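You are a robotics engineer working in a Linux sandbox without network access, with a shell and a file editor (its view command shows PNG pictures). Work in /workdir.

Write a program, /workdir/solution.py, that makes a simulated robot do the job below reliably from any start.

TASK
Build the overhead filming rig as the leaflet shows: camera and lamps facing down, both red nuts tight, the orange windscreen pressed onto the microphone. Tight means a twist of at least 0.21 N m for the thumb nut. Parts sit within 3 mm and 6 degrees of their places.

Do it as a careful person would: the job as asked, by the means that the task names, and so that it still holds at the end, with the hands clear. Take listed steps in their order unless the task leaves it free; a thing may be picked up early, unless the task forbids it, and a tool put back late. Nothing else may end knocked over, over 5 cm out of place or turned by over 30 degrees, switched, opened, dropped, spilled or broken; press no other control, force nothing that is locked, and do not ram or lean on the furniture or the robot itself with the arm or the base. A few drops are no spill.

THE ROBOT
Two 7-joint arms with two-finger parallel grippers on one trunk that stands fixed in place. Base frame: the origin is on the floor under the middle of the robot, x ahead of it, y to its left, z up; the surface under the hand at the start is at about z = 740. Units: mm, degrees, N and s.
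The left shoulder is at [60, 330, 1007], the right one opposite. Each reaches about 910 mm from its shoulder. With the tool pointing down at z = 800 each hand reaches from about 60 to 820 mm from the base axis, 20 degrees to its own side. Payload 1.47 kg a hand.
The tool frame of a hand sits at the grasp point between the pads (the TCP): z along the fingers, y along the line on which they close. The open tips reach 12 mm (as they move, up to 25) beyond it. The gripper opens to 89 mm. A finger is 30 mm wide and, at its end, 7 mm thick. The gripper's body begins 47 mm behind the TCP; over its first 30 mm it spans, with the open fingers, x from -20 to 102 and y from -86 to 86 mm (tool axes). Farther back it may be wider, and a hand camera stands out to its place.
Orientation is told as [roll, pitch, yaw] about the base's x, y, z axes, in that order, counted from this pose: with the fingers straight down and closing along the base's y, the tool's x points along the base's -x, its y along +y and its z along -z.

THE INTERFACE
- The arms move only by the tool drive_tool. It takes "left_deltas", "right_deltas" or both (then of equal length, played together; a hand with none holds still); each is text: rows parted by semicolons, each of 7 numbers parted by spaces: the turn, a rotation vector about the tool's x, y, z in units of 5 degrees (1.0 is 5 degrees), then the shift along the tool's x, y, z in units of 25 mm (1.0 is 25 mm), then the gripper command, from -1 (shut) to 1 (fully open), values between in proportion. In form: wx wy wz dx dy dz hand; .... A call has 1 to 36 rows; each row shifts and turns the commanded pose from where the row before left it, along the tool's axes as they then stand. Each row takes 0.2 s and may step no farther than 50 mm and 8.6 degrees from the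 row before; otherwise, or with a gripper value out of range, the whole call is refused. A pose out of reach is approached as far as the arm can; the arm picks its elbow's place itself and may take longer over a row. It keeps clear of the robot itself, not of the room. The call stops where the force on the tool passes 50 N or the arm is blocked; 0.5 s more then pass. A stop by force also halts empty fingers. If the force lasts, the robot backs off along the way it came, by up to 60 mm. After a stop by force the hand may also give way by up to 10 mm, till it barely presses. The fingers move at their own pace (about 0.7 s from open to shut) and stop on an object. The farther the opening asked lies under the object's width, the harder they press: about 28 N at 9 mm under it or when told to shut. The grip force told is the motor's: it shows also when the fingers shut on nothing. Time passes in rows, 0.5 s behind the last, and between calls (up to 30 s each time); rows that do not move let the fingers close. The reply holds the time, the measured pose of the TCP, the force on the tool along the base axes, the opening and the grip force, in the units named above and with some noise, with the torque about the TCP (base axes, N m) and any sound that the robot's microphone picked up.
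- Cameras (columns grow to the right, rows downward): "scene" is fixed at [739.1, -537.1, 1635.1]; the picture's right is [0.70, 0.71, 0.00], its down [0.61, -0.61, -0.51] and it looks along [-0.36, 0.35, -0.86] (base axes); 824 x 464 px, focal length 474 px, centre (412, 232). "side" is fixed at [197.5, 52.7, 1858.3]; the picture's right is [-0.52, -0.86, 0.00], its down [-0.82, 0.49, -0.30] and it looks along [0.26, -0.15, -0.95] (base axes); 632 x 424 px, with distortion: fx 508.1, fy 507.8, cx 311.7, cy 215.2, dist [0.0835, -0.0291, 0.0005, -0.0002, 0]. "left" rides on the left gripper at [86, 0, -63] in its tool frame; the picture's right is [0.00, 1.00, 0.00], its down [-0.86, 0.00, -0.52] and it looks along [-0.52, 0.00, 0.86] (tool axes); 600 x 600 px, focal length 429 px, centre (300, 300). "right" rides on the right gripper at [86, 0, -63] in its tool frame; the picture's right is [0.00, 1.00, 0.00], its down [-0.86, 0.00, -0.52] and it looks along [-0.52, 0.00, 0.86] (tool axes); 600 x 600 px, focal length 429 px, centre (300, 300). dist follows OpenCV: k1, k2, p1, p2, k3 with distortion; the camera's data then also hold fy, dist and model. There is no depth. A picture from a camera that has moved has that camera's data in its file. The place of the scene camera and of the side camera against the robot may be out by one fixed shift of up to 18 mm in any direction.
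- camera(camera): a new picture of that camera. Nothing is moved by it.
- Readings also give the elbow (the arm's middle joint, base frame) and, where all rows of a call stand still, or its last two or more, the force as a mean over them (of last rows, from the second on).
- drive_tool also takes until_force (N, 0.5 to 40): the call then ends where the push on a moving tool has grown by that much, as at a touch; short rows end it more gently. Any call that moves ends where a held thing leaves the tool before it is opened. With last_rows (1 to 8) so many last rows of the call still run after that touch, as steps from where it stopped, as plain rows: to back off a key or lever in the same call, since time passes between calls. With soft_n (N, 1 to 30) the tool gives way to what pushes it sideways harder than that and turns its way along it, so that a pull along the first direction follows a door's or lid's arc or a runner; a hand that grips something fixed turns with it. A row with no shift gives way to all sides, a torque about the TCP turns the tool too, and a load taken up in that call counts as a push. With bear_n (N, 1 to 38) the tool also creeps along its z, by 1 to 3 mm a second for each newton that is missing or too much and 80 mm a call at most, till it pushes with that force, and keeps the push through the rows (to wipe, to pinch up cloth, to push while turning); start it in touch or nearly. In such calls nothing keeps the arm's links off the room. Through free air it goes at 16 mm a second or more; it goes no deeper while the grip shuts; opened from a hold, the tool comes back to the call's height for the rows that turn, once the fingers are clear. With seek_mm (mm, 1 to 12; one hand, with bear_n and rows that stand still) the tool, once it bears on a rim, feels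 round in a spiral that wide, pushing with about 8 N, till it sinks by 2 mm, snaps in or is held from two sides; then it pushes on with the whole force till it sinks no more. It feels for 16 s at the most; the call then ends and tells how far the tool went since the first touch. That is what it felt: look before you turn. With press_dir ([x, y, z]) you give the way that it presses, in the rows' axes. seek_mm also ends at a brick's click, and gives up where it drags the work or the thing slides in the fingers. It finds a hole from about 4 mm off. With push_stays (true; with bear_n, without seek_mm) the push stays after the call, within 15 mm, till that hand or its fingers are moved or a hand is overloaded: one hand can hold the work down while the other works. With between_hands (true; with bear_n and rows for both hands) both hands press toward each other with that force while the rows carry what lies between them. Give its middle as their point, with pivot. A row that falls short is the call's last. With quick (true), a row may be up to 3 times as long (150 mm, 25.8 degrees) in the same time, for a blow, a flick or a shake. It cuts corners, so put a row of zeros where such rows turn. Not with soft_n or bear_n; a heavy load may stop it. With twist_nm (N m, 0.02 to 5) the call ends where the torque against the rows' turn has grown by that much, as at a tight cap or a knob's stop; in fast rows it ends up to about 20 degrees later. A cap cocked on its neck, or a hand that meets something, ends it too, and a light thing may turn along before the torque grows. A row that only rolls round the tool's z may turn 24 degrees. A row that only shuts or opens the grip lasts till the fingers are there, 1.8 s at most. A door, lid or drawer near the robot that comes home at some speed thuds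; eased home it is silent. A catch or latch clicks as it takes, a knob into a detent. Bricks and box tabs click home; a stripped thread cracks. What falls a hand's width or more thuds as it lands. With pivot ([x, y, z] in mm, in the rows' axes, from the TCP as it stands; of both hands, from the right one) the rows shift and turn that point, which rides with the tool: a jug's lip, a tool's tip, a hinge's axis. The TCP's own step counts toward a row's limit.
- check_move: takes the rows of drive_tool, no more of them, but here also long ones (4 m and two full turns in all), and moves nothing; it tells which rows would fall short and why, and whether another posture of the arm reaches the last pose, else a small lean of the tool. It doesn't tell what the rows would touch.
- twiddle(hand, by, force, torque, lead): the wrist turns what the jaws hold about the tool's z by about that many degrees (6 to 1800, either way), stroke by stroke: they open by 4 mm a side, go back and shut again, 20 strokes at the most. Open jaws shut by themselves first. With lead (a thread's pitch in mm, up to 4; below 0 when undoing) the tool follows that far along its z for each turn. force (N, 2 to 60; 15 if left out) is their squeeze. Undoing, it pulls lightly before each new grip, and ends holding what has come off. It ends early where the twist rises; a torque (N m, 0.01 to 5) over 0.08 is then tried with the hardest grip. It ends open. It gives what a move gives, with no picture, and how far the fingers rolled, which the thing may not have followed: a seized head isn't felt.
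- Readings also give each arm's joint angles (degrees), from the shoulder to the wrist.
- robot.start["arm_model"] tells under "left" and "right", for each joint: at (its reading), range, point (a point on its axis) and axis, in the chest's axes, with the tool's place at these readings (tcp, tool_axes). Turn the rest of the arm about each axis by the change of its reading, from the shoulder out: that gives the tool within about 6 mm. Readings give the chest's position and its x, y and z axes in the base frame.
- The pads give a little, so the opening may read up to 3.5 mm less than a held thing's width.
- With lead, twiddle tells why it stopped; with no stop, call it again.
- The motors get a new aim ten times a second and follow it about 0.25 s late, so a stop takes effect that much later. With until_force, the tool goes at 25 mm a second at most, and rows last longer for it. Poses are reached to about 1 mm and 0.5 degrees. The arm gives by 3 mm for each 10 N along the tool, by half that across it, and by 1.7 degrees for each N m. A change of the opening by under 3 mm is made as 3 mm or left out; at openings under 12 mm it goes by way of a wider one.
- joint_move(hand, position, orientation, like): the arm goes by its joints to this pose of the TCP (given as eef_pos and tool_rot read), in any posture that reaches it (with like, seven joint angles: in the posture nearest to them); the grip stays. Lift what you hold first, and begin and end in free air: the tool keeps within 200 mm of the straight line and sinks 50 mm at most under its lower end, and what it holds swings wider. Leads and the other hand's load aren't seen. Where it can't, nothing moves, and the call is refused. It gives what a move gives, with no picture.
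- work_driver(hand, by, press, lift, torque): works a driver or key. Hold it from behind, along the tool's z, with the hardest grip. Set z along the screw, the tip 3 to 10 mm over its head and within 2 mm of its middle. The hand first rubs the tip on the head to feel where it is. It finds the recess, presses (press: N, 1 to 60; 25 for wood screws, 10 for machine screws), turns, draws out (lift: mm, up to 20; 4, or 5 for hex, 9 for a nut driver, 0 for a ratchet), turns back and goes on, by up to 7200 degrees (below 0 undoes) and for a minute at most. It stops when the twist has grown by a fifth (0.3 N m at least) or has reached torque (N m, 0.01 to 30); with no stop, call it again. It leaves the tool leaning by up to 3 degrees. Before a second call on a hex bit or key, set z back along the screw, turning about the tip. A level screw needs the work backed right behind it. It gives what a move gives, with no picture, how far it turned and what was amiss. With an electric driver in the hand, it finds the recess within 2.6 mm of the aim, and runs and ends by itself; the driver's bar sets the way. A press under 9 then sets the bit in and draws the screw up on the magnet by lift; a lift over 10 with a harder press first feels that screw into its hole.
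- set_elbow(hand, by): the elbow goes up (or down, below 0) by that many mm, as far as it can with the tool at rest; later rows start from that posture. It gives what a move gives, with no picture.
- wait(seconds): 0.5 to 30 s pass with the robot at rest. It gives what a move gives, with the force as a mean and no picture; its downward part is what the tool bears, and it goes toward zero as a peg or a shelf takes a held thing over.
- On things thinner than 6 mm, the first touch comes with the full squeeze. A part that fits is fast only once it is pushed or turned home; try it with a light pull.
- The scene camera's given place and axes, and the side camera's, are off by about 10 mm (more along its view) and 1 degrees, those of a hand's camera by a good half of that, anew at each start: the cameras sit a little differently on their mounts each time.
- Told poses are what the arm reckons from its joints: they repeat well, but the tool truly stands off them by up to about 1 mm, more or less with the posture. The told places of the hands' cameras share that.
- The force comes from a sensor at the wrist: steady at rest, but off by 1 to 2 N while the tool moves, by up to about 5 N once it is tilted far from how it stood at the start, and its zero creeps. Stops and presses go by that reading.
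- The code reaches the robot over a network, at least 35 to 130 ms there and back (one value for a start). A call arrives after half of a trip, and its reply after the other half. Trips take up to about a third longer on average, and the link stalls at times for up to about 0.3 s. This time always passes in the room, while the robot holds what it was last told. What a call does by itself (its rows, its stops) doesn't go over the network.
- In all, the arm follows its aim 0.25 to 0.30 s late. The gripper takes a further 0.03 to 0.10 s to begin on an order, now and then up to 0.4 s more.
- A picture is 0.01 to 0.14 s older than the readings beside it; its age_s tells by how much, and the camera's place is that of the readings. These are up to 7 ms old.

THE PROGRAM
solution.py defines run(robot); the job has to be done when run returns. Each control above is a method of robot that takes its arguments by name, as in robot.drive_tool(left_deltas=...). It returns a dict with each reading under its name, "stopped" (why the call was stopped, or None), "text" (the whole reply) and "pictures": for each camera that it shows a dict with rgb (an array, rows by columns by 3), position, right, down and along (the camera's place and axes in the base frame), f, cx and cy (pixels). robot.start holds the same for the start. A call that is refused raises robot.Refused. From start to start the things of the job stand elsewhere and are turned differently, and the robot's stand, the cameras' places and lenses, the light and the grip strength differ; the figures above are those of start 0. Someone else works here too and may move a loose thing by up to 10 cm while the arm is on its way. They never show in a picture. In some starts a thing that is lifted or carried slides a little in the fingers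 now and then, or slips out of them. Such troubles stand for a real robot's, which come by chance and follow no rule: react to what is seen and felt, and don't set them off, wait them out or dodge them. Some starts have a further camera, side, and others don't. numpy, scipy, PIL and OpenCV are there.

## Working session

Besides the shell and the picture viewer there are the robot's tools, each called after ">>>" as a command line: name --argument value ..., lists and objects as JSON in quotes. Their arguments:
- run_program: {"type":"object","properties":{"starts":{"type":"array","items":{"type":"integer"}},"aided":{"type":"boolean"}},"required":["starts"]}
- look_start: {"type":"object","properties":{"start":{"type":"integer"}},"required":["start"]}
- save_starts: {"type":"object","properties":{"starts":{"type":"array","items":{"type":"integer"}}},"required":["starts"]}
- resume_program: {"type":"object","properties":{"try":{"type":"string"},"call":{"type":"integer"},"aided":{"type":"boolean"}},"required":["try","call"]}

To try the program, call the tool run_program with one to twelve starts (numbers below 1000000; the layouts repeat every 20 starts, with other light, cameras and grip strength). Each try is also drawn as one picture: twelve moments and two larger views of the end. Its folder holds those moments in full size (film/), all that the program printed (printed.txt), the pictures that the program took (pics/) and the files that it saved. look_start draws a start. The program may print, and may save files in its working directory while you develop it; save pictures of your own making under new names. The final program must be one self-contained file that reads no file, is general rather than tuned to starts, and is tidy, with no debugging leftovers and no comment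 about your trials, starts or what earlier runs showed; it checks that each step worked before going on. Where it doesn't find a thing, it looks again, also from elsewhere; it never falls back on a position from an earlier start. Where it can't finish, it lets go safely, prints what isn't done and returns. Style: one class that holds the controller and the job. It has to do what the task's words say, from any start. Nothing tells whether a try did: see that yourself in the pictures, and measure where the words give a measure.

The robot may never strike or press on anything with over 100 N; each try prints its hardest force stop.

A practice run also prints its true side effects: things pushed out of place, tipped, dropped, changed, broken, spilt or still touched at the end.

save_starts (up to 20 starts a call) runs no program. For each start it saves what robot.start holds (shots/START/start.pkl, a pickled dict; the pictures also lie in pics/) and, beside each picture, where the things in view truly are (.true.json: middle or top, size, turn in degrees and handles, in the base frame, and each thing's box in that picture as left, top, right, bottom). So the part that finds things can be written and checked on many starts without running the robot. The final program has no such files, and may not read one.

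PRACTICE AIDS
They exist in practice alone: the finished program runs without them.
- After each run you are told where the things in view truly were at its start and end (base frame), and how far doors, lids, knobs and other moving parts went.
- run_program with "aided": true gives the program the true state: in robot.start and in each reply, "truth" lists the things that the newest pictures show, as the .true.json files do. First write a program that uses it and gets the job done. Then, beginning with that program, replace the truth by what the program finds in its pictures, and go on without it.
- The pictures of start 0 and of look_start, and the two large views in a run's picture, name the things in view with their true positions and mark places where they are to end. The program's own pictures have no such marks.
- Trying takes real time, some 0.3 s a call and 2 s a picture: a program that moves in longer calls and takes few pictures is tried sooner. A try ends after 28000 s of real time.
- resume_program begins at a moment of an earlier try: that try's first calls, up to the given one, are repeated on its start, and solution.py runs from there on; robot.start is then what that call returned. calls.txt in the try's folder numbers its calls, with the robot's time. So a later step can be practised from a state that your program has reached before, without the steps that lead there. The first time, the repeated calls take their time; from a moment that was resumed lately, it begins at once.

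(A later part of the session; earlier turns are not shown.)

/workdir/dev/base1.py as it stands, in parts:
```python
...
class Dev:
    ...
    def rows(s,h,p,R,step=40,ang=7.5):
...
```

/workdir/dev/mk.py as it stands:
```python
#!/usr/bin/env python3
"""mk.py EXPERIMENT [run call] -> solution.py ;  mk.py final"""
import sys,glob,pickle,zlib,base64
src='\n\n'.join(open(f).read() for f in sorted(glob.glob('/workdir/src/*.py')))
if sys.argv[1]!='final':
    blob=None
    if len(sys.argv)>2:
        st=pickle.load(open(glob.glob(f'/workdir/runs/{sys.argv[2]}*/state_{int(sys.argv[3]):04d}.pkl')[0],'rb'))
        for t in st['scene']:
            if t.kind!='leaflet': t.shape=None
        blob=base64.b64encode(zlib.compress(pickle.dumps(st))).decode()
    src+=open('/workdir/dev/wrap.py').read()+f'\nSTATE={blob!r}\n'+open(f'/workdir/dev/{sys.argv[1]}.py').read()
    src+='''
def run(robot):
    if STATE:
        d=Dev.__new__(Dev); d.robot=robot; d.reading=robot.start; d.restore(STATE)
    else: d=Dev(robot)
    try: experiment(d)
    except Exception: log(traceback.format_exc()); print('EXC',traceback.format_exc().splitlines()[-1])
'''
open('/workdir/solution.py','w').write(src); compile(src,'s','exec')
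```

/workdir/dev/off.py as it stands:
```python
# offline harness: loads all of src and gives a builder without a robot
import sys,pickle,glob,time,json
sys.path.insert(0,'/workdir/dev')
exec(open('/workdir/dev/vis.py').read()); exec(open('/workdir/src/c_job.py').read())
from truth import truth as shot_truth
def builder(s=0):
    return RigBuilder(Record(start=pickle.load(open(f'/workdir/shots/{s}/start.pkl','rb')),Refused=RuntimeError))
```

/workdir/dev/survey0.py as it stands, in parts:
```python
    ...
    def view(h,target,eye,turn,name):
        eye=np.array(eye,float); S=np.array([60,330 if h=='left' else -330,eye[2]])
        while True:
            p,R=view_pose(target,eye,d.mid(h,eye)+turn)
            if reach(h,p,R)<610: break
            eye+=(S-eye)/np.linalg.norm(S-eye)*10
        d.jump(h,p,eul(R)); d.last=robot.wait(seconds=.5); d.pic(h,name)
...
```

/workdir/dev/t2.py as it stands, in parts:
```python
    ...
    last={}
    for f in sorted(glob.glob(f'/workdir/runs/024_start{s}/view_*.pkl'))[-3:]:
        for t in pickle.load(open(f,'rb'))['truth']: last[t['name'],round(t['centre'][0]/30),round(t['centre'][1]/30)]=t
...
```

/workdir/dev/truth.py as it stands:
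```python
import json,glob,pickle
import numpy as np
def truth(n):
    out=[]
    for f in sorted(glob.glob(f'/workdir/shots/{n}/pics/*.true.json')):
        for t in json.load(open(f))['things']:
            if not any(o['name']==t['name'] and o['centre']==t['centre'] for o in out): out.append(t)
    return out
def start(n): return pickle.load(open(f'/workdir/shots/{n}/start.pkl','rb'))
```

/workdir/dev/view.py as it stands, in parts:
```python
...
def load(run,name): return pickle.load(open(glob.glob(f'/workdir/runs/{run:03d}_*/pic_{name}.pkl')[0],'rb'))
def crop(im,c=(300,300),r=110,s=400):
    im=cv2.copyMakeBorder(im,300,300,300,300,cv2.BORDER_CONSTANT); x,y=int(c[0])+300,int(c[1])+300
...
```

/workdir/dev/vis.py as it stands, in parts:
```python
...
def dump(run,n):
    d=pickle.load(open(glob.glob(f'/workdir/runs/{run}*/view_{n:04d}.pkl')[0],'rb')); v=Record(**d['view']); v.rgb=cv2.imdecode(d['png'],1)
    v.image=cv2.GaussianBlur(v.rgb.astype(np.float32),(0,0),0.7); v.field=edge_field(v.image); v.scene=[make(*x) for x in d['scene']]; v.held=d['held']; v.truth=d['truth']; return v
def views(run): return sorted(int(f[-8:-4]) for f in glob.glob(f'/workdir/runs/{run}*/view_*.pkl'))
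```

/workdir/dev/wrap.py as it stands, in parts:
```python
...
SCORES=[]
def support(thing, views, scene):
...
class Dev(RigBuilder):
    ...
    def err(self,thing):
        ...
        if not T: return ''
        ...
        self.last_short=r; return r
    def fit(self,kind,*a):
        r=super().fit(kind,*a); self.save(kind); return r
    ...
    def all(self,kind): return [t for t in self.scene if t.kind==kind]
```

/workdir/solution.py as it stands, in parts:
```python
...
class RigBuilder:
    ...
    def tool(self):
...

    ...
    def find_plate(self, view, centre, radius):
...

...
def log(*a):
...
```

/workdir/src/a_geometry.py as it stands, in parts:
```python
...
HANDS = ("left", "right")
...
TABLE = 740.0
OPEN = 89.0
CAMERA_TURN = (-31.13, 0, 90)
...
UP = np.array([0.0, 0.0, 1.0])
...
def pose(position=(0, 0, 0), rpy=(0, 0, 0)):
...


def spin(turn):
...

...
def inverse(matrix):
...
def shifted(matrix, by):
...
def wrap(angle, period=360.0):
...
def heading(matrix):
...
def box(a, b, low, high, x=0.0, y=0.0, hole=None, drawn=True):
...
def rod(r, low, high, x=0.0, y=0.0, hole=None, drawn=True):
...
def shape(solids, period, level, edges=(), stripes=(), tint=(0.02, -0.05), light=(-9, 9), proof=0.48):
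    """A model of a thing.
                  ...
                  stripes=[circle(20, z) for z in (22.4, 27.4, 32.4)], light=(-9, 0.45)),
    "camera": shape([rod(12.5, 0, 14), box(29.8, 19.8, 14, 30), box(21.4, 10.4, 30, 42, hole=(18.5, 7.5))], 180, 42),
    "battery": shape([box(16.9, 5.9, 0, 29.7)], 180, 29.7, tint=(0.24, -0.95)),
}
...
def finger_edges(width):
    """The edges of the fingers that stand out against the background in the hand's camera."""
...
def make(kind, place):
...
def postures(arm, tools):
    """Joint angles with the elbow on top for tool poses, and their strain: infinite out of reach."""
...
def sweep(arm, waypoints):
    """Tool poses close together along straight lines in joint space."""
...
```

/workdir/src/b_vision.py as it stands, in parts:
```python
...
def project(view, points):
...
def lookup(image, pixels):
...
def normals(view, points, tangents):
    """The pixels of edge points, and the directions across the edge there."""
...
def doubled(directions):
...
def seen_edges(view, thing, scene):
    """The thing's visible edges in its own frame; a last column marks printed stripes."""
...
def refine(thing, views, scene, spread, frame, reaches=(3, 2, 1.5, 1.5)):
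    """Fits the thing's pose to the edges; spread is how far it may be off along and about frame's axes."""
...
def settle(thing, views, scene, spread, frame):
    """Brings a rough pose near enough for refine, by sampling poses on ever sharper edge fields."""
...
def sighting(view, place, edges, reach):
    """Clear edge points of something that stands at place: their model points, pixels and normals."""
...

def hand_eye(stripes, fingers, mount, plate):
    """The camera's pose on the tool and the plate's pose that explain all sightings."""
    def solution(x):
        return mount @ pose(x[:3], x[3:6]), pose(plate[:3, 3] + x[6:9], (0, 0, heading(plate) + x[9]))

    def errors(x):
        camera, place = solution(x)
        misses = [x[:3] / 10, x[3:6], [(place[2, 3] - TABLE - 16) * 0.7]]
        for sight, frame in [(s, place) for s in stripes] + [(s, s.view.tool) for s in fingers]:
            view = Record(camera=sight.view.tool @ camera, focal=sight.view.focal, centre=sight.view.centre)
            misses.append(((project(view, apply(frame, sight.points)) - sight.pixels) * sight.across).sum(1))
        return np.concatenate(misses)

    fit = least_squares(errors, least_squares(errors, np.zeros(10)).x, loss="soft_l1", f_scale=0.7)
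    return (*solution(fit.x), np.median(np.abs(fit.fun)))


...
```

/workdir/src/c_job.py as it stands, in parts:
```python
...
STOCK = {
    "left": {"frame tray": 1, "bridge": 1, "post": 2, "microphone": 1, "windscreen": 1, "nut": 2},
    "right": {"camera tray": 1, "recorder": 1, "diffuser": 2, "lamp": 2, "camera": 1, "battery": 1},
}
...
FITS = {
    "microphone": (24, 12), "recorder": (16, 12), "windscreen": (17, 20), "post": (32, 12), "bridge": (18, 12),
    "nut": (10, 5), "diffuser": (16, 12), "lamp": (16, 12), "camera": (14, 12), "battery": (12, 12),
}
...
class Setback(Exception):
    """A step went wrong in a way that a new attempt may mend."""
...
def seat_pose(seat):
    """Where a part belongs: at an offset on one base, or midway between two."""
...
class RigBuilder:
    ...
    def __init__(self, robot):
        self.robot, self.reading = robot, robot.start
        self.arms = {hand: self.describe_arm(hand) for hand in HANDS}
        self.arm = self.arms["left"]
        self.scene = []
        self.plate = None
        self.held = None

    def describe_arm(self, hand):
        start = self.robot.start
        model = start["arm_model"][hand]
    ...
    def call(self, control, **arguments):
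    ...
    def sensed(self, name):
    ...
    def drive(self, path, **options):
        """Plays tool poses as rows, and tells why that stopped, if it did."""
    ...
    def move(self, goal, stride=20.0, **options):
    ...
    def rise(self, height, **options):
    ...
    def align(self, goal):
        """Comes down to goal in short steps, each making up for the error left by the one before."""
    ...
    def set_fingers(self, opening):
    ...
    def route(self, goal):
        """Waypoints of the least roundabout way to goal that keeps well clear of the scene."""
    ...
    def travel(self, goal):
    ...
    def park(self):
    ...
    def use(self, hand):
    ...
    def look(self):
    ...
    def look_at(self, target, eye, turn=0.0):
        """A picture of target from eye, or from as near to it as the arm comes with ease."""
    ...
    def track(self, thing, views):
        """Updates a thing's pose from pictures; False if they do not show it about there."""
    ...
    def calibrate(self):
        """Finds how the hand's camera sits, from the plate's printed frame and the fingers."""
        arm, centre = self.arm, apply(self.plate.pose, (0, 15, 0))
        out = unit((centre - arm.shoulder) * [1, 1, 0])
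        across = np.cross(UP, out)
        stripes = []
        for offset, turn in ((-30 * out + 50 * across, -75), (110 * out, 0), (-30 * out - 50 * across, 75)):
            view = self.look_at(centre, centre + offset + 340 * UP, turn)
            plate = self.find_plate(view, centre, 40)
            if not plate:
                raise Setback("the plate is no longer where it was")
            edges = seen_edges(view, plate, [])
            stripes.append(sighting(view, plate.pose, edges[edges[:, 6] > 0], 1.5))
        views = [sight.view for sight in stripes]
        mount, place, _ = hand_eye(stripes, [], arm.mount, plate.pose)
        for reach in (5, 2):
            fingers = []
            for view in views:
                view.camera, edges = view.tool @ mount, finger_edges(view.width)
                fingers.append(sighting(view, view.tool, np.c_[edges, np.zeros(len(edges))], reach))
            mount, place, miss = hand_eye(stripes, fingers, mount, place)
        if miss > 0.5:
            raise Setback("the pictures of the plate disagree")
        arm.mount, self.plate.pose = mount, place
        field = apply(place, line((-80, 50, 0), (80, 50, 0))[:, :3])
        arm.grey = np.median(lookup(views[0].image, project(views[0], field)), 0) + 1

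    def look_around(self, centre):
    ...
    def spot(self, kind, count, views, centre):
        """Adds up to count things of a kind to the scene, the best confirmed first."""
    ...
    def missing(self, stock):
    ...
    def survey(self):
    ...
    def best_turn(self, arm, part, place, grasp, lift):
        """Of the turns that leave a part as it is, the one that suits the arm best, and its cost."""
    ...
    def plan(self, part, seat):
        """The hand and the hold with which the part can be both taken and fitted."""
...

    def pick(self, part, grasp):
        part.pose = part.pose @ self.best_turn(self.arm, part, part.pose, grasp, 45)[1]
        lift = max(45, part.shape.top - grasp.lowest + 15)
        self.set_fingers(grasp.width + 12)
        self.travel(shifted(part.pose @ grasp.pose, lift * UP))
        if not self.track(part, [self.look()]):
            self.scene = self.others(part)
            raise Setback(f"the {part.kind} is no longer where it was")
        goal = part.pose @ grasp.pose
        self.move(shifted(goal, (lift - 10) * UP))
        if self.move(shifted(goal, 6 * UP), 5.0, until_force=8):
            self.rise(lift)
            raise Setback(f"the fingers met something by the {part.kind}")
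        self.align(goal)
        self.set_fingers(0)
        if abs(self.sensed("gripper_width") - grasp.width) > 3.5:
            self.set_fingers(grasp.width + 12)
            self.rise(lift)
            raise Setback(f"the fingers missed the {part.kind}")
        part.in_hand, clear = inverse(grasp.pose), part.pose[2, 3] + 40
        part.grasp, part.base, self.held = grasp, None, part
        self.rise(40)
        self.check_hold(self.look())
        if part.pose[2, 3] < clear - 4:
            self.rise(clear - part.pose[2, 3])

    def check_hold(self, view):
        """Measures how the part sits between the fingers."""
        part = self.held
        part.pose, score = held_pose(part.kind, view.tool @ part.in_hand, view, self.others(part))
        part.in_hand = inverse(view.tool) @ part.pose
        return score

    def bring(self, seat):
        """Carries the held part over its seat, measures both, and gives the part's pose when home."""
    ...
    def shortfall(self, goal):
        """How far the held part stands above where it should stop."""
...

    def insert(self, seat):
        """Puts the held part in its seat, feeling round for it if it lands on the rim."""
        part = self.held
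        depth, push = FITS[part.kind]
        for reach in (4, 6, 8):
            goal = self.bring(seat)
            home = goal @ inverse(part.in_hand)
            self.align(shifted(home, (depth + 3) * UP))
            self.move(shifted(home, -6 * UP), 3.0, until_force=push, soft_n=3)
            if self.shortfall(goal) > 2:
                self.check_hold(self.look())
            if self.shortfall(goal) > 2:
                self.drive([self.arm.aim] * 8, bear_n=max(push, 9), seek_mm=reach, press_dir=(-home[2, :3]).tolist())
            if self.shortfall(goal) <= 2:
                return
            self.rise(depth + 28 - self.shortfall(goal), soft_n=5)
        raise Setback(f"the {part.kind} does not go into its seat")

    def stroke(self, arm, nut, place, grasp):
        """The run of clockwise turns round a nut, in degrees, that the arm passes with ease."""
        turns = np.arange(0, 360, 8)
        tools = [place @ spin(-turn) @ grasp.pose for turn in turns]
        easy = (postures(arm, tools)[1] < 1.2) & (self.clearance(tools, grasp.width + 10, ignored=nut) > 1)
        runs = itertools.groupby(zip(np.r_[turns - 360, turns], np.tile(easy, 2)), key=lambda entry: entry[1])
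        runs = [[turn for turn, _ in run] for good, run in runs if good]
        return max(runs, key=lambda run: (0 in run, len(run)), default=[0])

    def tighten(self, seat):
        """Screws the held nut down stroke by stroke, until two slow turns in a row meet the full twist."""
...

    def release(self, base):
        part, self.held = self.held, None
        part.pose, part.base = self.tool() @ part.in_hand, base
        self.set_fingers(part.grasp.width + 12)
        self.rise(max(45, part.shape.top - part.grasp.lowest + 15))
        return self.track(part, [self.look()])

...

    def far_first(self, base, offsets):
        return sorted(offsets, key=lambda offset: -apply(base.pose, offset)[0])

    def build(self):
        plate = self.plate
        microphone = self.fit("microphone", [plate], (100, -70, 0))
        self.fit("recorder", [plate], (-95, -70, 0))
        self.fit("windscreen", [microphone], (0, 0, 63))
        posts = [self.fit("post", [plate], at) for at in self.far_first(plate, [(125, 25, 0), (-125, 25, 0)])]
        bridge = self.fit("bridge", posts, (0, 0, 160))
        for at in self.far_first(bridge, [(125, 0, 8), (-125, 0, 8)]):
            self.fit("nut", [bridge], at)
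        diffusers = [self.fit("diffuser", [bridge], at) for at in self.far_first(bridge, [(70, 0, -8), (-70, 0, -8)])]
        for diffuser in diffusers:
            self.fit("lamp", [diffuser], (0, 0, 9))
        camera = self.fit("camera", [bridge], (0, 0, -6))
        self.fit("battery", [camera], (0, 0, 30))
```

View /workdir/v/out.png

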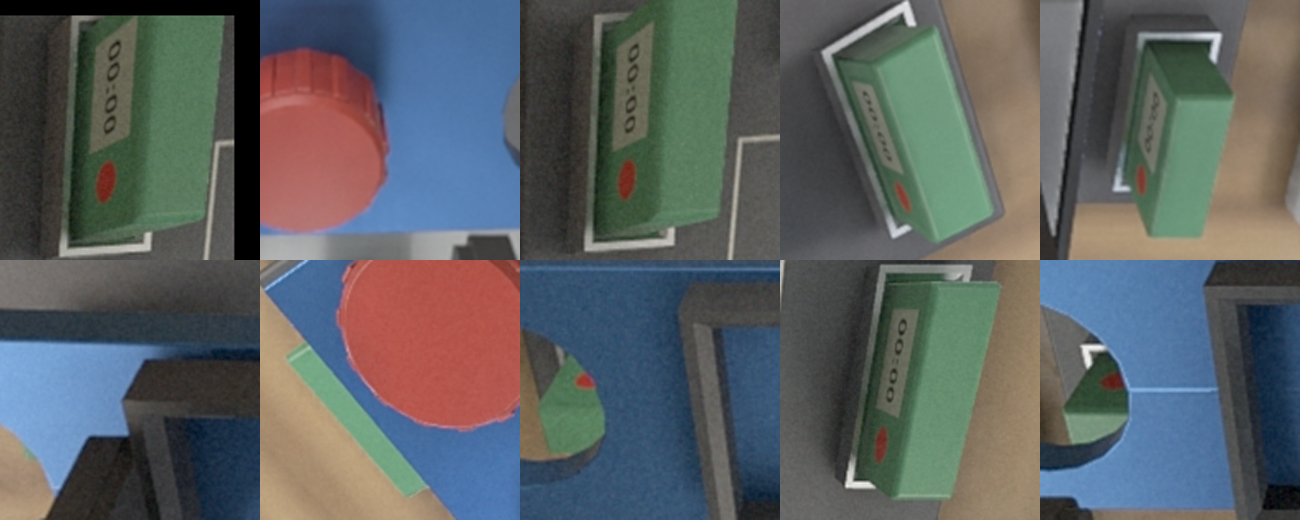

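```bash
cd /workdir && for s in 1 2 3 4 5 6 7 10; do echo $s $(ls -l --time-style=+%H:%M runs/024_start$s/solution.py runs/024_start$s/view_0007.pkl runs/024_start$s/log.txt 2>/dev/null| awk '{print $6}'); done; du -sh runs; df -h /workdir | tail -1
python3 - <<'EOF'
import re
p='/workdir/src/a_geometry.py'; s=open(p).read()
s=s.replace('''"camera": shape([rod(12.5, 0, 14), box(29.8, 19.8, 14, 30), box(21.4, 10.4, 30, 42, hole=(18.5, 7.5))], 180, 42),
    "battery": shape([box(16.9, 5.9, 0, 29.7)], 180, 29.7, tint=(0.24, -0.95)),''','''"camera": shape([rod(12.5, 0, 12), box(29.8, 19.9, 12, 29.8), box(21.4, 10.4, 29.8, 42, hole=(18.7, 7.8))], 180, 42),
    "battery": shape([box(16.5, 6, 0, 30)], 180, 30, tint=(0.24, -0.95)),''')
open(p,'w').write(s)
p='/workdir/src/b_vision.py'; s=open(p).read()
s=s.replace('''def hand_eye(''','''def mount_by_fingers(views, mount):
    """The shift of the camera on the tool by which the fingers' edges fall on those in the pictures."""
    edges, ticks = finger_edges(views[0].width), np.arange(-10, 10.1, 0.8)
    shifts = np.stack(np.meshgrid(ticks, ticks, ticks), -1).reshape(-1, 1, 3)
    field = cv2.GaussianBlur(np.mean([view.field for view in views], 0), (0, 0), 2.5)
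    lens = Record(camera=mount, focal=views[0].focal, centre=views[0].centre)
    pixels, across = normals(lens, edges[:, :3] - shifts, edges[:, 3:])
    return shifted(mount, shifts[(lookup(field, pixels) * doubled(across)).sum((1, 2)).argmax(), 0])


def hand_eye(''')
open(p,'w').write(s)
EOF
cat > dev/t1.py <<'EOF'
exec(open('/workdir/dev/off.py').read())
def calib(run,ns):
    V=[dump(run,n) for n in ns]
    mount0=inverse(V[0].tool)@V[0].camera
    T=[t for t in V[0].truth if 'plate' in t['name']][0]
    b=builder(); stripes=[]
    c=np.array(T['centre'])
    for v in V:
        plate=b.find_plate(v,c,40); e=seen_edges(v,plate,[]); stripes.append(sighting(v,plate.pose,e[e[:,6]>0],1.5))
    mount,place,m=hand_eye(stripes,[],mount0,plate.pose)
    def rep(tag):
        D=inverse(mount0)@mount; print(run[4:],tag,D[:3,3].round(1),Rotation.from_matrix(D[:3,:3]).as_rotvec(degrees=True),(place[:3,3]-T['centre']+[0,0,8]).round(1),round(wrap(heading(place)-T['yaw'],180),2),round(m,3))
    mount=mount_by_fingers(V,pose(mount[:3,3],CAMERA_TURN)); ns=[]
    for reach in (6,3,2):
        fingers=[]
        for v in V:
            v.camera,edges=v.tool@mount,finger_edges(v.width); fingers.append(sighting(v,v.tool,np.c_[edges,np.zeros(len(edges))],reach))
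        mount,place,m=hand_eye(stripes,fingers,mount,place); ns.append(sum(len(f.points) for f in fingers))
    rep(f'{ns}')
for s in (1,2,3,4,5,6,7,10):
    run=f'024_start{s}'; L=open(f'/workdir/runs/{run}/log.txt').read().split('\n'); P=[]
    for l in L:
        if l.endswith('picture'): P.append(int(l.split()[0][1:]))
        if l.startswith('mount'): calib(run+'/../'+run if 0 else run+('' if s!=1 else '/'),P[-3:])
EOF
sed -i "s#glob.glob(f'/workdir/runs/{run}\*/view_{n:04d}.pkl')\[0\]#sorted(glob.glob(f'/workdir/runs/{run}*/view_{n:04d}.pkl'),key=len)[0]#" dev/vis.py; sed -i "s#+('' if s!=1 else '/')##" dev/t1.py; python3 dev/t1.py
```

```text
1 13:01 12:44 12:44
2 12:52 12:44 12:45
3 12:49 12:44 12:45
4 13:03 12:44 12:44
5 12:57 12:44 12:44
6 13:02 12:44 12:45
7 13:04 12:44 12:45
10 13:06 12:44 12:44
1.3G	runs
/dev/vda        252G  3.0G   79G   4% /Traceback (most recent call last):
  File "/workdir/dev/t1.py", line 24, in <module>
    if l.startswith('mount'): calib(run+'/../'+run if 0 else run,P[-3:])
                              ~~~~~^^^^^^^^^^^^^^^^^^^^^^^^^^^^^^^^^^^^^
  File "/workdir/dev/t1.py", line 9, in calib
    plate=b.find_plate(v,c,40); e=seen_edges(v,plate,[]); stripes.append(sighting(v,plate.pose,e[e[:,6]>0],1.5))
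                                  ~~~~~~~~~~^^^^^^^^^^^^
  File "<string>", line 44, in seen_edges
AttributeError: 'NoneType' object has no attribute 'shape'
```

```bash
cd /workdir && sed -i "s#c=np.array(T\['centre'\])#c=apply(pose(T['centre'],(0,0,T['yaw'])),(0,0,0))#; s#b.find_plate(v,c,40)#b.find_plate(v,c,70)#" dev/t1.py && python3 dev/t1.py
```

```text
start1 [136, 136, 135] [2.5 2.  5.4] [-0.07 -0.25 -0.25] [ 0.6 -0.2 -1.1] -0.36 0.219
start1 [142, 141, 140] [-1.4  0.5  5.5] [-0.55  0.15  0.18] [-0.8 -0.3 -0. ] -0.16 0.1
start2 [142, 141, 141] [-3.1 -2.2  1.5] [-0.76  0.36 -0.29] [-0.4  1.2 -0.3] -0.54 0.172
start2 [146, 142, 141] [5.8 2.4 4.8] [-0.05  0.42  0.29] [-0.2  0.2 -0.2] -0.39 0.12
start3 [144, 143, 142] [-2.   6.  -1.2] [-0.04 -0.64  0.32] [ 0.9 -1.1  0.8] 0.27 0.088
start3 [111, 110, 110] [ 9.  -6.2  5.6] [ 0.51  0.43 -0.24] [ 0.4 -0.6 -0.1] 0.36 0.05
start4 [138, 141, 141] [-6.3  0.4  1.9] [-0.08 -0.09  0.07] [-0.2  0.3  0.4] -0.16 0.104
start4 [145, 145, 145] [ -6.7   4.8 -12.1] [ 0.19 -0.15 -0.16] [-0.   0.2  0. ] -0.15 0.103
start5 [144, 143, 143] [ 0.7  4.4 -1.8] [ 0.52  0.1  -0.1 ] [-0.8  0.1 -0.1] -0.23 0.059
start5 [118, 121, 121] [-1.1 -4.1  6.2] [ 0.31 -0.7  -0.59] [-0.8 -0.5  0.1] -0.23 0.105
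start6 [133, 132, 130] [ 0.2 -0.1 -6.1] [0.59 0.   0.06] [-0.4 -0.6 -0.2] -0.35 0.151
start6 [148, 148, 148] [-4.6  6.4 -0.5] [ 0.94  0.41 -0.34] [0.5 0.4 0.3] -0.34 0.096
start7 [142, 142, 142] [ 3.6 -1.7 -9.3] [ 0.12  0.51 -0.61] [0.1 0.6 0. ] -0.14 0.107
start7 [139, 140, 139] [3.8 2.5 1. ] [-0.38 -0.31  0.33] [0.3 0.7 0.3] -0.12 0.133
start10 [145, 145, 144] [-1.5 -1.8 -3.8] [ 0.35 -0.09 -0.2 ] [ 0.5 -0.3  0. ] 0.18 0.126
start10 [150, 150, 150] [-0.2 -4.2 -3.5] [-0.36 -0.08 -0.3 ] [-0.7  0.5  0.1] 0.28 0.057
```

```bash
cd /workdir && python3 - <<'EOF'
p='/workdir/src/c_job.py'; s=open(p).read()
s=s.replace('''        mount, place, _ = hand_eye(stripes, [], arm.mount, plate.pose)
        for reach in (5, 2):''','''        mount, place, _ = hand_eye(stripes, [], arm.mount, plate.pose)
        mount = mount_by_fingers(views, pose(mount[:3, 3], CAMERA_TURN))
        for reach in (6, 3, 2):''')
s=s.replace('''        if miss > 0.5:
''','''        if miss > 0.5 or sum(len(sight.points) for sight in fingers) < 60:
''')
s=s.replace('''(0, 0, -6))''','''(0, 0, -4))''').replace('"camera": (14, 12)','"camera": (13, 12)')
s=s.replace('''        self.held = None

    def describe_arm''','''        self.held = None
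        self.last_seen = None

    def describe_arm''')
old=s[s.index('    def pick(self, part, grasp):'):s.index('    def check_hold')]
new='''    def lose(self, part):
        self.scene, self.last_seen = self.others(part), part.pose[:3, 3]

    def grip(self, part, grasp):
        """Comes down round a part, after a close look at it, and shuts the fingers."""
        part.pose = part.pose @ self.best_turn(self.arm, part, part.pose, grasp, 45)[1]
        lift = max(45, part.shape.top - grasp.lowest + 15)
        self.set_fingers(grasp.width + 12)
        self.travel(shifted(part.pose @ grasp.pose, lift * UP))
        if not self.track(part, [self.look()]):
            self.lose(part)
            raise Setback(f"the {part.kind} is no longer where it was")
        goal = part.pose @ grasp.pose
        self.move(shifted(goal, (lift - 10) * UP))
        if self.move(shifted(goal, 6 * UP), 5.0, until_force=8):
            self.rise(lift)
            raise Setback(f"the fingers met something by the {part.kind}")
        self.align(goal)
        self.set_fingers(0)
        if abs(self.sensed("gripper_width") - grasp.width) > 3.5:
            self.set_fingers(grasp.width + 12)
            self.rise(lift)
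            raise Setback(f"the fingers missed the {part.kind}")
        part.in_hand, part.grasp, self.held = inverse(grasp.pose), Record(**vars(grasp)), part

    def pick(self, part, grasp):
        self.grip(part, grasp)
        part.base, clear = None, part.pose[2, 3] + 40
        self.rise(40)
        self.check_hold(self.look())
        if part.pose[2, 3] < clear - 4:
            self.rise(clear - part.pose[2, 3])

'''
s=s.replace(old,new)
old=s[s.index('    def insert(self, seat):'):s.index('    def stroke')]
new='''    def insert(self, seat):
        """Puts the held part into its seat, feeling round for it if it lands on the rim."""
        part = self.held
        depth, push = FITS[part.kind]
        entered = 2 if part.kind == "nut" else depth - 7
        for reach in (4, 6, 8):
            goal = self.bring(seat)
            home = goal @ inverse(part.in_hand)
            self.align(shifted(home, (depth + 3) * UP))
            self.move(shifted(home, -6 * UP), 3.0, until_force=push, soft_n=3)
            if self.shortfall(goal) > 2:
                self.check_hold(self.look())
            if self.shortfall(goal) > min(entered, 4):
                self.drive([self.arm.aim] * 8, bear_n=max(push, 9), seek_mm=reach, press_dir=(-home[2, :3]).tolist())
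            if self.shortfall(goal) <= entered:
                return
            self.rise(depth + 28 - self.shortfall(goal), soft_n=5)
        raise Setback(f"the {part.kind} does not go into its seat")

'''
s=s.replace(old,new)
old=s[s.index('    def release(self, base):'):s.index('    def far_first')]
new='''    def release(self):
        part, self.held = self.held, None
        part.pose = self.tool() @ part.in_hand
        self.set_fingers(part.grasp.width + 12)
        self.rise(max(45, part.shape.top - part.grasp.lowest + 15))

    def height_in_seat(self, part, seat):
        """Looks how far a released part stands above its seat; None if it isn't there."""
        view, others = self.look(), self.others(part)
        home = seat_pose(seat)
        home = home @ spin(heading(inverse(home) @ part.pose) - wrap(heading(inverse(home) @ part.pose), part.shape.period or 1))
        trials = [make(part.kind, shifted(home, height * UP)) for height in (0, 2, 5, 9)]
        spread = np.array([0.6, 0.6, 2, 0.5, 0.5, 1 if part.shape.period else 0])
        for trial in trials:
            settle(trial, [view], others, spread, home)
            refine(trial, [view], others, spread, home)
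        scores = [support(trial, [view], others) - 0.02 * rank for rank, trial in enumerate(trials)]
        if max(scores) < 0.7 * part.shape.proof:
            return None
        part.pose = trials[np.argmax(scores)].pose
        return part.pose[2, 3] - home[2, 3]

    def press_home(self, part, grasp):
        self.grip(part, grasp)
        self.move(shifted(self.arm.aim, -15 * UP), 3.0, until_force=FITS[part.kind][1] + 8, soft_n=3)
        self.release()

    def search(self, kind):
        """Looks for a part, first round where it was last seen, then all over the table."""
        places = [np.array([x, y, TABLE]) for x in (380, 620) for y in (-400, -135, 135, 400)]
        places.sort(key=lambda place: np.linalg.norm((place - self.last_seen)[:2]))
        for place in [np.r_[self.last_seen[:2], TABLE]] + places:
            if self.arm.side * place[1] < -60:
                self.use(HANDS[self.arm.side > 0])
            count = len(self.scene)
            self.spot(kind, 1, self.look_around(place), place)
            if len(self.scene) > count:
                return
        raise Setback(f"a {kind} is not to be found")

    def fit_once(self, kind, seat):
        for lost in self.missing({**STOCK["left"], **STOCK["right"]}):
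            self.search(lost)
        part = self.held or next(thing for thing in self.scene if thing.kind == kind and thing.base is None)
        hand, grasp = self.plan(part, seat)
        self.use(hand)
        self.pick(part, grasp)
        self.insert(seat)
        if kind == "nut":
            self.tighten(seat)
        self.release()
        for attempt in range(3):
            height = self.height_in_seat(part, seat)
            if height is None:
                self.lose(part)
                raise Setback(f"the {kind} did not stay in its seat")
            if height < (3.0 if attempt or kind == "nut" else 2.0):
                part.base = seat.bases[0]
                return part
            self.press_home(part, grasp)
        raise Setback(f"the {kind} does not go all the way into its seat")

    def recover(self):
        """After a setback: notes a lost part and frees the fingers."""
        if self.held:
            part, self.held = self.held, None
            part.pose = self.tool() @ part.in_hand
            self.lose(part)
            self.set_fingers(part.grasp.width + 12)
            self.rise(45, until_force=15)

    def fit(self, kind, bases, offset):
        for _ in range(6):
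            try:
                return self.fit_once(kind, Record(bases=bases, offset=offset))
            except Setback as setback:
                print(f"Trying again, as {setback}.")
                self.recover()
        raise Setback(f"the {kind} could not be fitted")

'''
s=s.replace(old,new)
s=s.replace('''        self.last_seen = None
''','''        self.last_seen = np.array([500.0, 0.0, TABLE])
''')
open(p,'w').write(s)
p='/workdir/dev/wrap.py'; s=open(p).read()
s=s.replace('''    def fit(self,kind,*a):''','''    def height_in_seat(self,part,seat):
        SCORES.clear(); r=super().height_in_seat(part,seat); log('SEAT',part.kind,r and round(r,1),SCORES,self.err(part)); return r
    def fit_once(self,*a):
        try: return super().fit_once(*a)
        except Setback as e: log('SETBACK',e); raise
    def fit(self,kind,*a):''')
open(p,'w').write(s)
EOF
cat > dev/e4.py <<'EOF'
# data: let go of parts on their way and photograph how they lie
import random
def toss(d,kind,P,rng):
    part=next(t for t in d.scene if t.kind==kind and t.base is None)
    seat=Record(bases=[Record(pose=P)],offset=(0,0,0))
    hand,grasp=d.plan(part,seat); d.use(hand); d.pick(part,grasp)
    lift=FITS[kind][0]+28; turn=d.best_turn(d.arm,part,P,part.grasp,lift)[1]
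    way=[d.arm.aim]+d.route(shifted(P@turn@grasp.pose,lift*UP)); path=sweep(d.arm,postures(d.arm,way)[0])
    dist=np.r_[0,np.cumsum(np.linalg.norm(np.diff(path[:,:3,3],axis=0),axis=1))]
    k=int(np.clip(np.searchsorted(dist,rng.uniform(.15,.97)*dist[-1]),4,len(path)-3))
    d.drive(path[:k-3]); d.held=None; d.scene=d.others(part); rows=[]
    for i,g in enumerate(path[k-3:k+3]):
        st=inverse(d.arm.aim)@g; d.arm.aim=g
        if i==2: d.arm.opening=min(grasp.width+14,89)
        rows.append(" ".join(f"{x:.5f}" for x in (*Rotation.from_matrix(st[:3,:3]).as_rotvec(degrees=True)/5,*st[:3,3]/25,2*d.arm.opening/OPEN-1)))
    d.call('drive_tool',**{f'{hand}_deltas':'; '.join(rows)}); d.arm.aim=d.tool(); d.call('wait',seconds=2)
    at=path[k][:3,3]; known=[t['centre'] for t in d.seen if NAME[kind]==t['name']]
    d.set_fingers(OPEN); V=d.look_around(np.r_[at[:2],TABLE]); d.call('camera',camera='scene')
    T=[t for t in d.reading['truth'] if t['name']==NAME[kind] and all(np.linalg.norm(np.subtract(t['centre'],c))>4 for c in known)]
    rec=dict(kind=kind,at=at,far=[v.n for v in V],near=[],truth=T[:1])
    log('LIES',kind,'from',at,T)
    d.seen=d.reading['truth']
    if T:
        c=np.array(T[0]['centre'])
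        for off,turn in (((-30,0,190),0),((40,30,170),40)):
            try: rec['near'].append(d.look_at(c,c+off,turn).n)
            except Setback as e: log('no near look',e)
    pickle.dump(rec,open(f'drop_{d.n:04d}.pkl','wb'))
NAME={'microphone':'microphone','recorder':'sound recorder','windscreen':'microphone windscreen','post':'square post','bridge':'camera bridge','nut':'thumb nut','diffuser':'lamp diffuser','lamp':'puck lamp','camera':'video camera','battery':'camera battery'}
def experiment(d):
    rng=random.Random(int(d.reading['left_eef_pos'][0]*10))
    d.survey(); plate=d.plate; P=lambda *o: plate.pose@pose(o)
    d.call('camera',camera='scene'); d.seen=d.reading['truth']
    todo=[('microphone',P(100,-70,0)),('recorder',P(-95,-70,0)),('windscreen',P(100,-70,63))]
    if rng.random()<.5:
        posts=[d.fit("post",[plate],at) for at in d.far_first(plate,[(125,25,0),(-125,25,0)])]; d.fit("bridge",posts,(0,0,160))
        d.park(); d.call('camera',camera='scene'); d.seen=d.reading['truth']
    else: todo+=[('post',P(125,25,0)),('post',P(-125,25,0)),('bridge',P(0,25,160))]
    todo+=[('nut',P(125,25,168)),('nut',P(-125,25,168)),('diffuser',P(70,25,152)),('diffuser',P(-70,25,152)),('lamp',P(70,25,161)),('lamp',P(-70,25,161)),('camera',P(0,25,156)),('battery',P(0,25,186))]
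    for kind,Q in todo:
        try: toss(d,kind,Q,rng)
        except (Setback,StopIteration) as e: log('SETBACK',e); d.recover()
    d.park()
EOF
python3 dev/mk.py e4
```

```text
(no output)
```

>>> run_program --starts '[9,12,13,14,15,16]' --aided true

```text
start 9: the program ran to its end; ended at 648 s after 485 calls; force stops 0; side effects: rig lamp1 was dropped, not set down; rig post0 was dropped, not set down; rig camera was dropped, not set down; picture: runs/025_start9/film.png
truly, at the start (base frame, mm): filming plate middle [444.0, 19.0, 764.0], turned -88.0 degrees; camera bridge middle [467.0, 441.0, 762.0], turned -157.0 degrees; square post middle [525.0, 301.0, 833.0], turned -92.0 degrees; lamp diffuser middle [403.0, -218.0, 756.0], turned -90.0 degrees; puck lamp middle [508.0, -218.0, 764.0], turned -90.0 degrees; square post middle [522.0, 236.0, 833.0], turned -92.0 degrees; lamp diffuser middle [403.0, -293.0, 756.0], turned -90.0 degrees; puck lamp middle [508.0, -293.0, 764.0], turned -90.0 degrees; video camera middle [303.0, -238.0, 765.0], turned -90.0 degrees; camera battery middle [303.0, -353.0, 759.0], turned -90.0 degrees; sound recorder middle [456.0, -368.0, 770.0], turned 0.0 degrees; microphone middle [433.0, 239.0, 784.0], turned -92.0 degrees; thumb nut middle [301.0, 315.0, 752.0], turned -92.0 degrees; thumb nut middle [298.0, 247.0, 752.0], turned -92.0 degrees; microphone windscreen middle [385.0, 307.0, 761.0], turned -92.0 degrees; camera tray middle [408.0, -293.0, 748.0], turned -90.0 degrees
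truly, at the end (base frame, mm): filming plate middle [444.0, 19.0, 764.0], turned -88.0 degrees; camera bridge middle [498.0, 383.0, 763.0], turned -144.0 degrees; square post middle [546.0, -142.0, 765.0], turned -174.0 degrees; lamp diffuser middle [513.0, -152.0, 759.0], turned -156.0 degrees; puck lamp middle [513.0, -113.0, 777.0], turned -38.0 degrees; square post middle [523.0, 236.0, 833.0], turned -91.0 degrees; lamp diffuser middle [458.0, -226.0, 756.0], turned -89.0 degrees; puck lamp middle [493.0, -53.0, 776.0], turned -7.0 degrees; video camera middle [377.0, -149.0, 772.0], turned -52.0 degrees; camera battery middle [410.0, -124.0, 762.0], turned -66.0 degrees; sound recorder middle [434.0, -33.0, 766.0], turned 17.0 degrees; microphone middle [443.0, 182.0, 780.0], turned -99.0 degrees; thumb nut middle [413.0, 134.0, 764.0], turned -124.0 degrees; thumb nut middle [357.0, 233.0, 752.0], turned -79.0 degrees; microphone windscreen middle [430.0, 64.0, 773.0], turned 130.0 degrees; frame tray middle [416.0, 325.0, 754.0], turned -92.0 degrees

start 12: the program ran to its end; ended at 649 s after 474 calls; force stops 0; side effects: rig camera was dropped, not set down; rig lamp0 was dropped, not set down; rig lamp1 was dropped, not set down; rig recorder was dropped, not set down; picture: runs/025_start12/film.png
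truly, at the start (base frame, mm): filming plate middle [585.0, -38.0, 764.0], turned -94.0 degrees; camera bridge middle [523.0, 399.0, 763.0], turned -24.0 degrees; square post middle [655.0, 263.0, 833.0], turned -92.0 degrees; lamp diffuser middle [553.0, -274.0, 756.0], turned -92.0 degrees; puck lamp middle [658.0, -278.0, 764.0], turned -92.0 degrees; square post middle [653.0, 198.0, 833.0], turned -92.0 degrees; lamp diffuser middle [550.0, -349.0, 756.0], turned -92.0 degrees; puck lamp middle [655.0, -353.0, 764.0], turned -92.0 degrees; video camera middle [452.0, -290.0, 765.0], turned -92.0 degrees; camera battery middle [448.0, -405.0, 759.0], turned -92.0 degrees; sound recorder middle [601.0, -426.0, 770.0], turned -2.0 degrees; microphone middle [563.0, 201.0, 784.0], turned -92.0 degrees; thumb nut middle [431.0, 275.0, 752.0], turned -92.0 degrees; thumb nut middle [428.0, 207.0, 752.0], turned -92.0 degrees; microphone windscreen middle [515.0, 267.0, 761.0], turned -92.0 degrees; camera tray middle [555.0, -349.0, 748.0], turned -92.0 degrees
truly, at the end (base frame, mm): filming plate middle [585.0, -38.0, 764.0], turned -94.0 degrees; camera bridge middle [611.0, -40.0, 924.0], turned -94.0 degrees; square post middle [601.0, -165.0, 845.0], turned -94.0 degrees; lamp diffuser middle [566.0, -279.0, 756.0], turned -76.0 degrees; puck lamp middle [603.0, -305.0, 764.0], turned -121.0 degrees; square post middle [620.0, 84.0, 845.0], turned -95.0 degrees; lamp diffuser middle [546.0, -432.0, 756.0], turned -97.0 degrees; puck lamp middle [644.0, -367.0, 764.0], turned 13.0 degrees; video camera middle [655.0, -211.0, 771.0], turned -75.0 degrees; camera battery middle [614.0, -46.0, 932.0], turned 92.0 degrees; sound recorder middle [457.0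, -7.0, 770.0], turned 102.0 degrees; microphone middle [558.0, 96.0, 796.0], turned -108.0 degrees; thumb nut middle [772.0, -124.0, 754.0], turned -84.0 degrees; thumb nut middle [442.0, 283.0, 758.0], turned -12.0 degrees; microphone windscreen middle [439.0, -201.0, 754.0], turned -58.0 degrees; camera tray middle [555.0, -349.0, 748.0], turned -92.0 degrees

start 13: the program ran to its end; ended at 591 s after 471 calls; force stops 0; side effects: none; picture: runs/025_start13/film.png
truly, at the start (base frame, mm): filming plate middle [460.0, 47.0, 764.0], turned -176.0 degrees; camera bridge middle [449.0, 439.0, 764.0], turned -15.0 degrees; square post middle [563.0, 330.0, 833.0], turned -89.0 degrees; lamp diffuser middle [452.0, -154.0, 756.0], turned -90.0 degrees; puck lamp middle [557.0, -153.0, 764.0], turned -90.0 degrees; square post middle [564.0, 265.0, 833.0], turned -89.0 degrees; lamp diffuser middle [453.0, -229.0, 756.0], turned -90.0 degrees; puck lamp middle [558.0, -228.0, 764.0], turned -90.0 degrees; video camera middle [352.0, -175.0, 765.0], turned -90.0 degrees; camera battery middle [353.0, -290.0, 759.0], turned -90.0 degrees; sound recorder middle [506.0, -304.0, 770.0], turned 0.0 degrees; microphone middle [474.0, 264.0, 784.0], turned -89.0 degrees; thumb nut middle [338.0, 332.0, 752.0], turned -89.0 degrees; thumb nut middle [339.0, 264.0, 752.0], turned -89.0 degrees; microphone windscreen middle [423.0, 328.0, 761.0], turned -89.0 degrees; camera tray middle [458.0, -229.0, 748.0], turned -90.0 degrees
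truly, at the end (base frame, mm): filming plate middle [460.0, 47.0, 764.0], turned -176.0 degrees; camera bridge middle [515.0, 283.0, 771.0], turned -83.0 degrees; square post middle [431.0, 324.0, 754.0], turned -85.0 degrees; lamp diffuser middle [519.0, -37.0, 768.0], turned -138.0 degrees; puck lamp middle [533.0, -152.0, 764.0], turned -69.0 degrees; square post middle [696.0, 64.0, 750.0], turned -106.0 degrees; lamp diffuser middle [402.0, -88.0, 752.0], turned 83.0 degrees; puck lamp middle [372.0, 32.0, 776.0], turned -175.0 degrees; video camera middle [379.0, -147.0, 765.0], turned -97.0 degrees; camera battery middle [562.0, -127.0, 756.0], turned -27.0 degrees; sound recorder middle [581.0, -185.0, 754.0], turned 55.0 degrees; microphone middle [412.0, 135.0, 764.0], turned -164.0 degrees; thumb nut middle [317.0, 343.0, 752.0], turned -60.0 degrees; thumb nut middle [391.0, 277.0, 752.0], turned 100.0 degrees; microphone windscreen middle [420.0, 262.0, 761.0], turned -98.0 degrees; frame tray middle [453.0, 348.0, 754.0], turned -89.0 degrees

start 14: the program ran to its end; ended at 645 s after 466 calls; force stops 0; side effects: rig recorder on the floor; rig lamp1 was dropped, not set down; rig lamp0 was dropped, not set down; rig camera was dropped, not set down; rig recorder was dropped, not set down; picture: runs/025_start14/film.png
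truly, at the start (base frame, mm): filming plate middle [443.0, 30.0, 764.0], turned -83.0 degrees; camera bridge middle [548.0, 417.0, 763.0], turned 179.0 degrees; square post middle [563.0, 313.0, 833.0], turned -99.0 degrees; lamp diffuser middle [441.0, -225.0, 756.0], turned -86.0 degrees; puck lamp middle [546.0, -218.0, 764.0], turned -86.0 degrees; square post middle [554.0, 249.0, 833.0], turned -99.0 degrees; lamp diffuser middle [445.0, -299.0, 756.0], turned -86.0 degrees; puck lamp middle [550.0, -293.0, 764.0], turned -86.0 degrees; video camera middle [342.0, -251.0, 765.0], turned -86.0 degrees; camera battery middle [349.0, -366.0, 759.0], turned -86.0 degrees; sound recorder middle [503.0, -371.0, 770.0], turned 4.0 degrees; microphone middle [465.0, 262.0, 784.0], turned -99.0 degrees; thumb nut middle [342.0, 352.0, 752.0], turned -99.0 degrees; thumb nut middle [331.0, 285.0, 752.0], turned -99.0 degrees; microphone windscreen middle [425.0, 334.0, 761.0], turned -99.0 degrees; camera tray middle [450.0, -299.0, 748.0], turned -86.0 degrees
truly, at the end (base frame, mm): filming plate middle [443.0, 30.0, 764.0], turned -83.0 degrees; camera bridge middle [468.0, 32.0, 924.0], turned 96.0 degrees; square post middle [482.0, -91.0, 845.0], turned 97.0 degrees; lamp diffuser middle [482.0, -243.0, 756.0], turned -94.0 degrees; puck lamp middle [611.0, 67.0, 760.0], turned -38.0 degrees; square post middle [454.0, 157.0, 845.0], turned -174.0 degrees; lamp diffuser middle [508.0, -300.0, 756.0], turned -91.0 degrees; puck lamp middle [739.0, -81.0, 760.0], turned -169.0 degrees; video camera middle [362.0, -151.0, 762.0], turned -90.0 degrees; camera battery middle [432.0, -290.0, 750.0], turned 99.0 degrees; sound recorder middle [388.0, -343.0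, 10.0], turned 51.0 degrees; microphone middle [377.0, -76.0, 811.0], turned -156.0 degrees; thumb nut middle [430.0, 248.0, 758.0], turned -164.0 degrees; thumb nut middle [389.0, 292.0, 752.0], turned -100.0 degrees; microphone windscreen middle [503.0, 299.0, 758.0], turned -60.0 degrees; frame tray middle [458.0, 349.0, 754.0], turned -99.0 degrees

start 15: the program ran to its end; ended at 594 s after 450 calls; force stops 0; side effects: rig lamp1 was dropped, not set down; rig bridge was dropped, not set down; rig camera was dropped, not set down; rig post0 was dropped, not set down; picture: runs/025_start15/film.png
truly, at the start (base frame, mm): filming plate middle [550.0, 72.0, 764.0], turned 6.0 degrees; camera bridge middle [542.0, 455.0, 764.0], turned 10.0 degrees; square post middle [652.0, 335.0, 833.0], turned -97.0 degrees; lamp diffuser middle [541.0, -126.0, 756.0], turned -86.0 degrees; puck lamp middle [646.0, -119.0, 764.0], turned -86.0 degrees; square post middle [643.0, 271.0, 833.0], turned -97.0 degrees; lamp diffuser middle [546.0, -201.0, 756.0], turned -86.0 degrees; puck lamp middle [651.0, -194.0, 764.0], turned -86.0 degrees; video camera middle [443.0, -153.0, 765.0], turned -86.0 degrees; camera battery middle [451.0, -268.0, 759.0], turned -86.0 degrees; sound recorder middle [604.0, -272.0, 770.0], turned 4.0 degrees; microphone middle [554.0, 283.0, 784.0], turned -97.0 degrees; thumb nut middle [429.0, 370.0, 752.0], turned -97.0 degrees; thumb nut middle [420.0, 302.0, 752.0], turned -97.0 degrees; microphone windscreen middle [513.0, 354.0, 761.0], turned -97.0 degrees; frame tray middle [545.0, 370.0, 754.0], turned -97.0 degrees
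truly, at the end (base frame, mm): filming plate middle [550.0, 72.0, 764.0], turned 6.0 degrees; camera bridge middle [574.0, 237.0, 776.0], turned -109.0 degrees; square post middle [600.0, 244.0, 764.0], turned -97.0 degrees; lamp diffuser middle [584.0, -57.0, 752.0], turned 74.0 degrees; puck lamp middle [646.0, -119.0, 764.0], turned -86.0 degrees; square post middle [491.0, 225.0, 765.0], turned -178.0 degrees; lamp diffuser middle [548.0, -199.0, 756.0], turned -86.0 degrees; puck lamp middle [634.0, -55.0, 760.0], turned 38.0 degrees; video camera middle [554.0, 60.0, 777.0], turned -154.0 degrees; camera battery middle [588.0, -22.0, 762.0], turned -167.0 degrees; sound recorder middle [588.0, -150.0, 770.0], turned 24.0 degrees; microphone middle [637.0, 113.0, 784.0], turned -65.0 degrees; thumb nut middle [638.0, 246.0, 766.0], turned 0.0 degrees; thumb nut middle [412.0, 219.0, 754.0], turned -84.0 degrees; microphone windscreen middle [942.0, 114.0, 754.0], turned 73.0 degrees; frame tray middle [545.0, 370.0, 754.0], turned -97.0 degrees

start 16: the program ran to its end; ended at 686 s after 493 calls; force stops 0; side effects: rig lamp0 was dropped, not set down; rig bridge was dropped, not set down; rig post0 was dropped, not set down; rig lamp1 was dropped, not set down; picture: runs/025_start16/film.png
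truly, at the start (base frame, mm): filming plate middle [512.0, 66.0, 764.0], turned -86.0 degrees; camera bridge middle [509.0, 503.0, 763.0], turned 179.0 degrees; square post middle [560.0, 378.0, 833.0], turned -82.0 degrees; lamp diffuser middle [453.0, -168.0, 756.0], turned -90.0 degrees; puck lamp middle [558.0, -168.0, 764.0], turned -90.0 degrees; square post middle [569.0, 313.0, 833.0], turned -82.0 degrees; lamp diffuser middle [453.0, -243.0, 756.0], turned -90.0 degrees; puck lamp middle [558.0, -243.0, 764.0], turned -90.0 degrees; video camera middle [353.0, -188.0, 765.0], turned -90.0 degrees; camera battery middle [353.0, -303.0, 759.0], turned -90.0 degrees; sound recorder middle [506.0, -318.0, 770.0], turned 0.0 degrees; microphone middle [480.0, 301.0, 784.0], turned -82.0 degrees; thumb nut middle [336.0, 351.0, 752.0], turned -82.0 degrees; thumb nut middle [346.0, 283.0, 752.0], turned -82.0 degrees; microphone windscreen middle [421.0, 358.0, 761.0], turned -82.0 degrees; camera tray middle [458.0, -243.0, 748.0], turned -90.0 degrees
truly, at the end (base frame, mm): filming plate middle [512.0, 66.0, 764.0], turned -86.0 degrees; camera bridge middle [615.0, 248.0, 768.0], turned 109.0 degrees; square post middle [453.0, 286.0, 760.0], turned 74.0 degrees; lamp diffuser middle [552.0, 18.0, 768.0], turned -70.0 degrees; puck lamp middle [583.0, -5.0, 776.0], turned -57.0 degrees; square post middle [563.0, 180.0, 766.0], turned -89.0 degrees; lamp diffuser middle [580.0, 45.0, 775.0], turned 151.0 degrees; puck lamp middle [688.0, -166.0, 760.0], turned -122.0 degrees; video camera middle [409.0, -142.0, 765.0], turned -89.0 degrees; camera battery middle [524.0, 113.0, 771.0], turned 47.0 degrees; sound recorder middle [472.0, 57.0, 773.0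], turned 130.0 degrees; microphone middle [428.0, 36.0, 763.0], turned 72.0 degrees; thumb nut middle [490.0, 176.0, 764.0], turned -61.0 degrees; thumb nut middle [320.0, 345.0, 752.0], turned -80.0 degrees; microphone windscreen middle [457.0, 362.0, 761.0], turned -87.0 degrees; frame tray middle [448.0, 382.0, 754.0], turned -82.0 degrees
```

```bash
cd /workdir && cat > dev/drops.py <<'EOF'
exec(open('/workdir/dev/off.py').read())
def drops(prefix='025'):
    out=[]
    for f in sorted(glob.glob(f'/workdir/runs/{prefix}_*/drop_*.pkl')):
        r=pickle.load(open(f,'rb')); r['run']=f.split('/')[-2]
        if r['truth']: r['T']=r['truth'][0]; out.append(Record(**r))
    return sorted(out,key=lambda r:list(FITS).index(r.kind))
EOF
cat > dev/t5.py <<'EOF'
exec(open('/workdir/dev/drops.py').read())
D=drops(); ims=[]
for i,r in enumerate(D):
    if not r.near: continue
    v=dump(r.run,r.near[0]); c=np.array(r.T['centre']); size=max(r.T['size'])*.6+14
    im=crop(gam(v.rgb),np.round(project(v,c)),int(min(290,size*429/np.linalg.norm(v.camera[:3,3]-c))),160).copy()
    cv2.putText(im,f"{i} h{int(r.at[2]-740)} t{r.T['tilt']}",(2,12),0,.45,(255,255,0),1); ims.append(im)
while len(ims)%9: ims.append(ims[0]*0)
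cv2.imwrite('/workdir/v/out.png',np.vstack([np.hstack(ims[i:i+9]) for i in range(0,len(ims),9)])[...,::-1]); print(len(D))
EOF
python3 dev/t5.py; grep -h -E "SETBACK|SEAT" runs/025*/log.txt | cut -c1-150
```

```text
69
SEAT post -0.7 [0.69, 0.68, 0.69, 0.66] vs truth [-0.7  0.8 -0.9] tilt 0
SEAT post -0.9 [0.64, 0.61, 0.58, 0.57] vs truth [-0.2  0.6 -0.7] tilt 0
SEAT bridge 0.7 [0.83, 0.83, 0.83, 0.83] vs truth [-0.3  0.5  0.4] tilt 0
SETBACK the fingers missed the diffuser
SETBACK the nut slipped out of the fingers
SETBACK the fingers met something by the lamp
SEAT post 0.3 [0.73, 0.72, 0.73, 0.69] vs truth [ 0.5 -0.7  0.7] tilt 0
SEAT post 0.0 [0.71, 0.7, 0.71, 0.71] vs truth [ 0.2 -0.1  0.5] tilt 0
SEAT bridge -0.0 [0.84, 0.85, 0.85, 0.84] vs truth [ 0.7 -0.   1.3] tilt 0
SETBACK the nut is no longer where it was
SETBACK the fingers met something by the diffuser
SETBACK the fingers met something by the lamp
SETBACK the nut is no longer where it was
SETBACK the recorder slipped out of the fingers
SETBACK the post slipped out of the fingers
```

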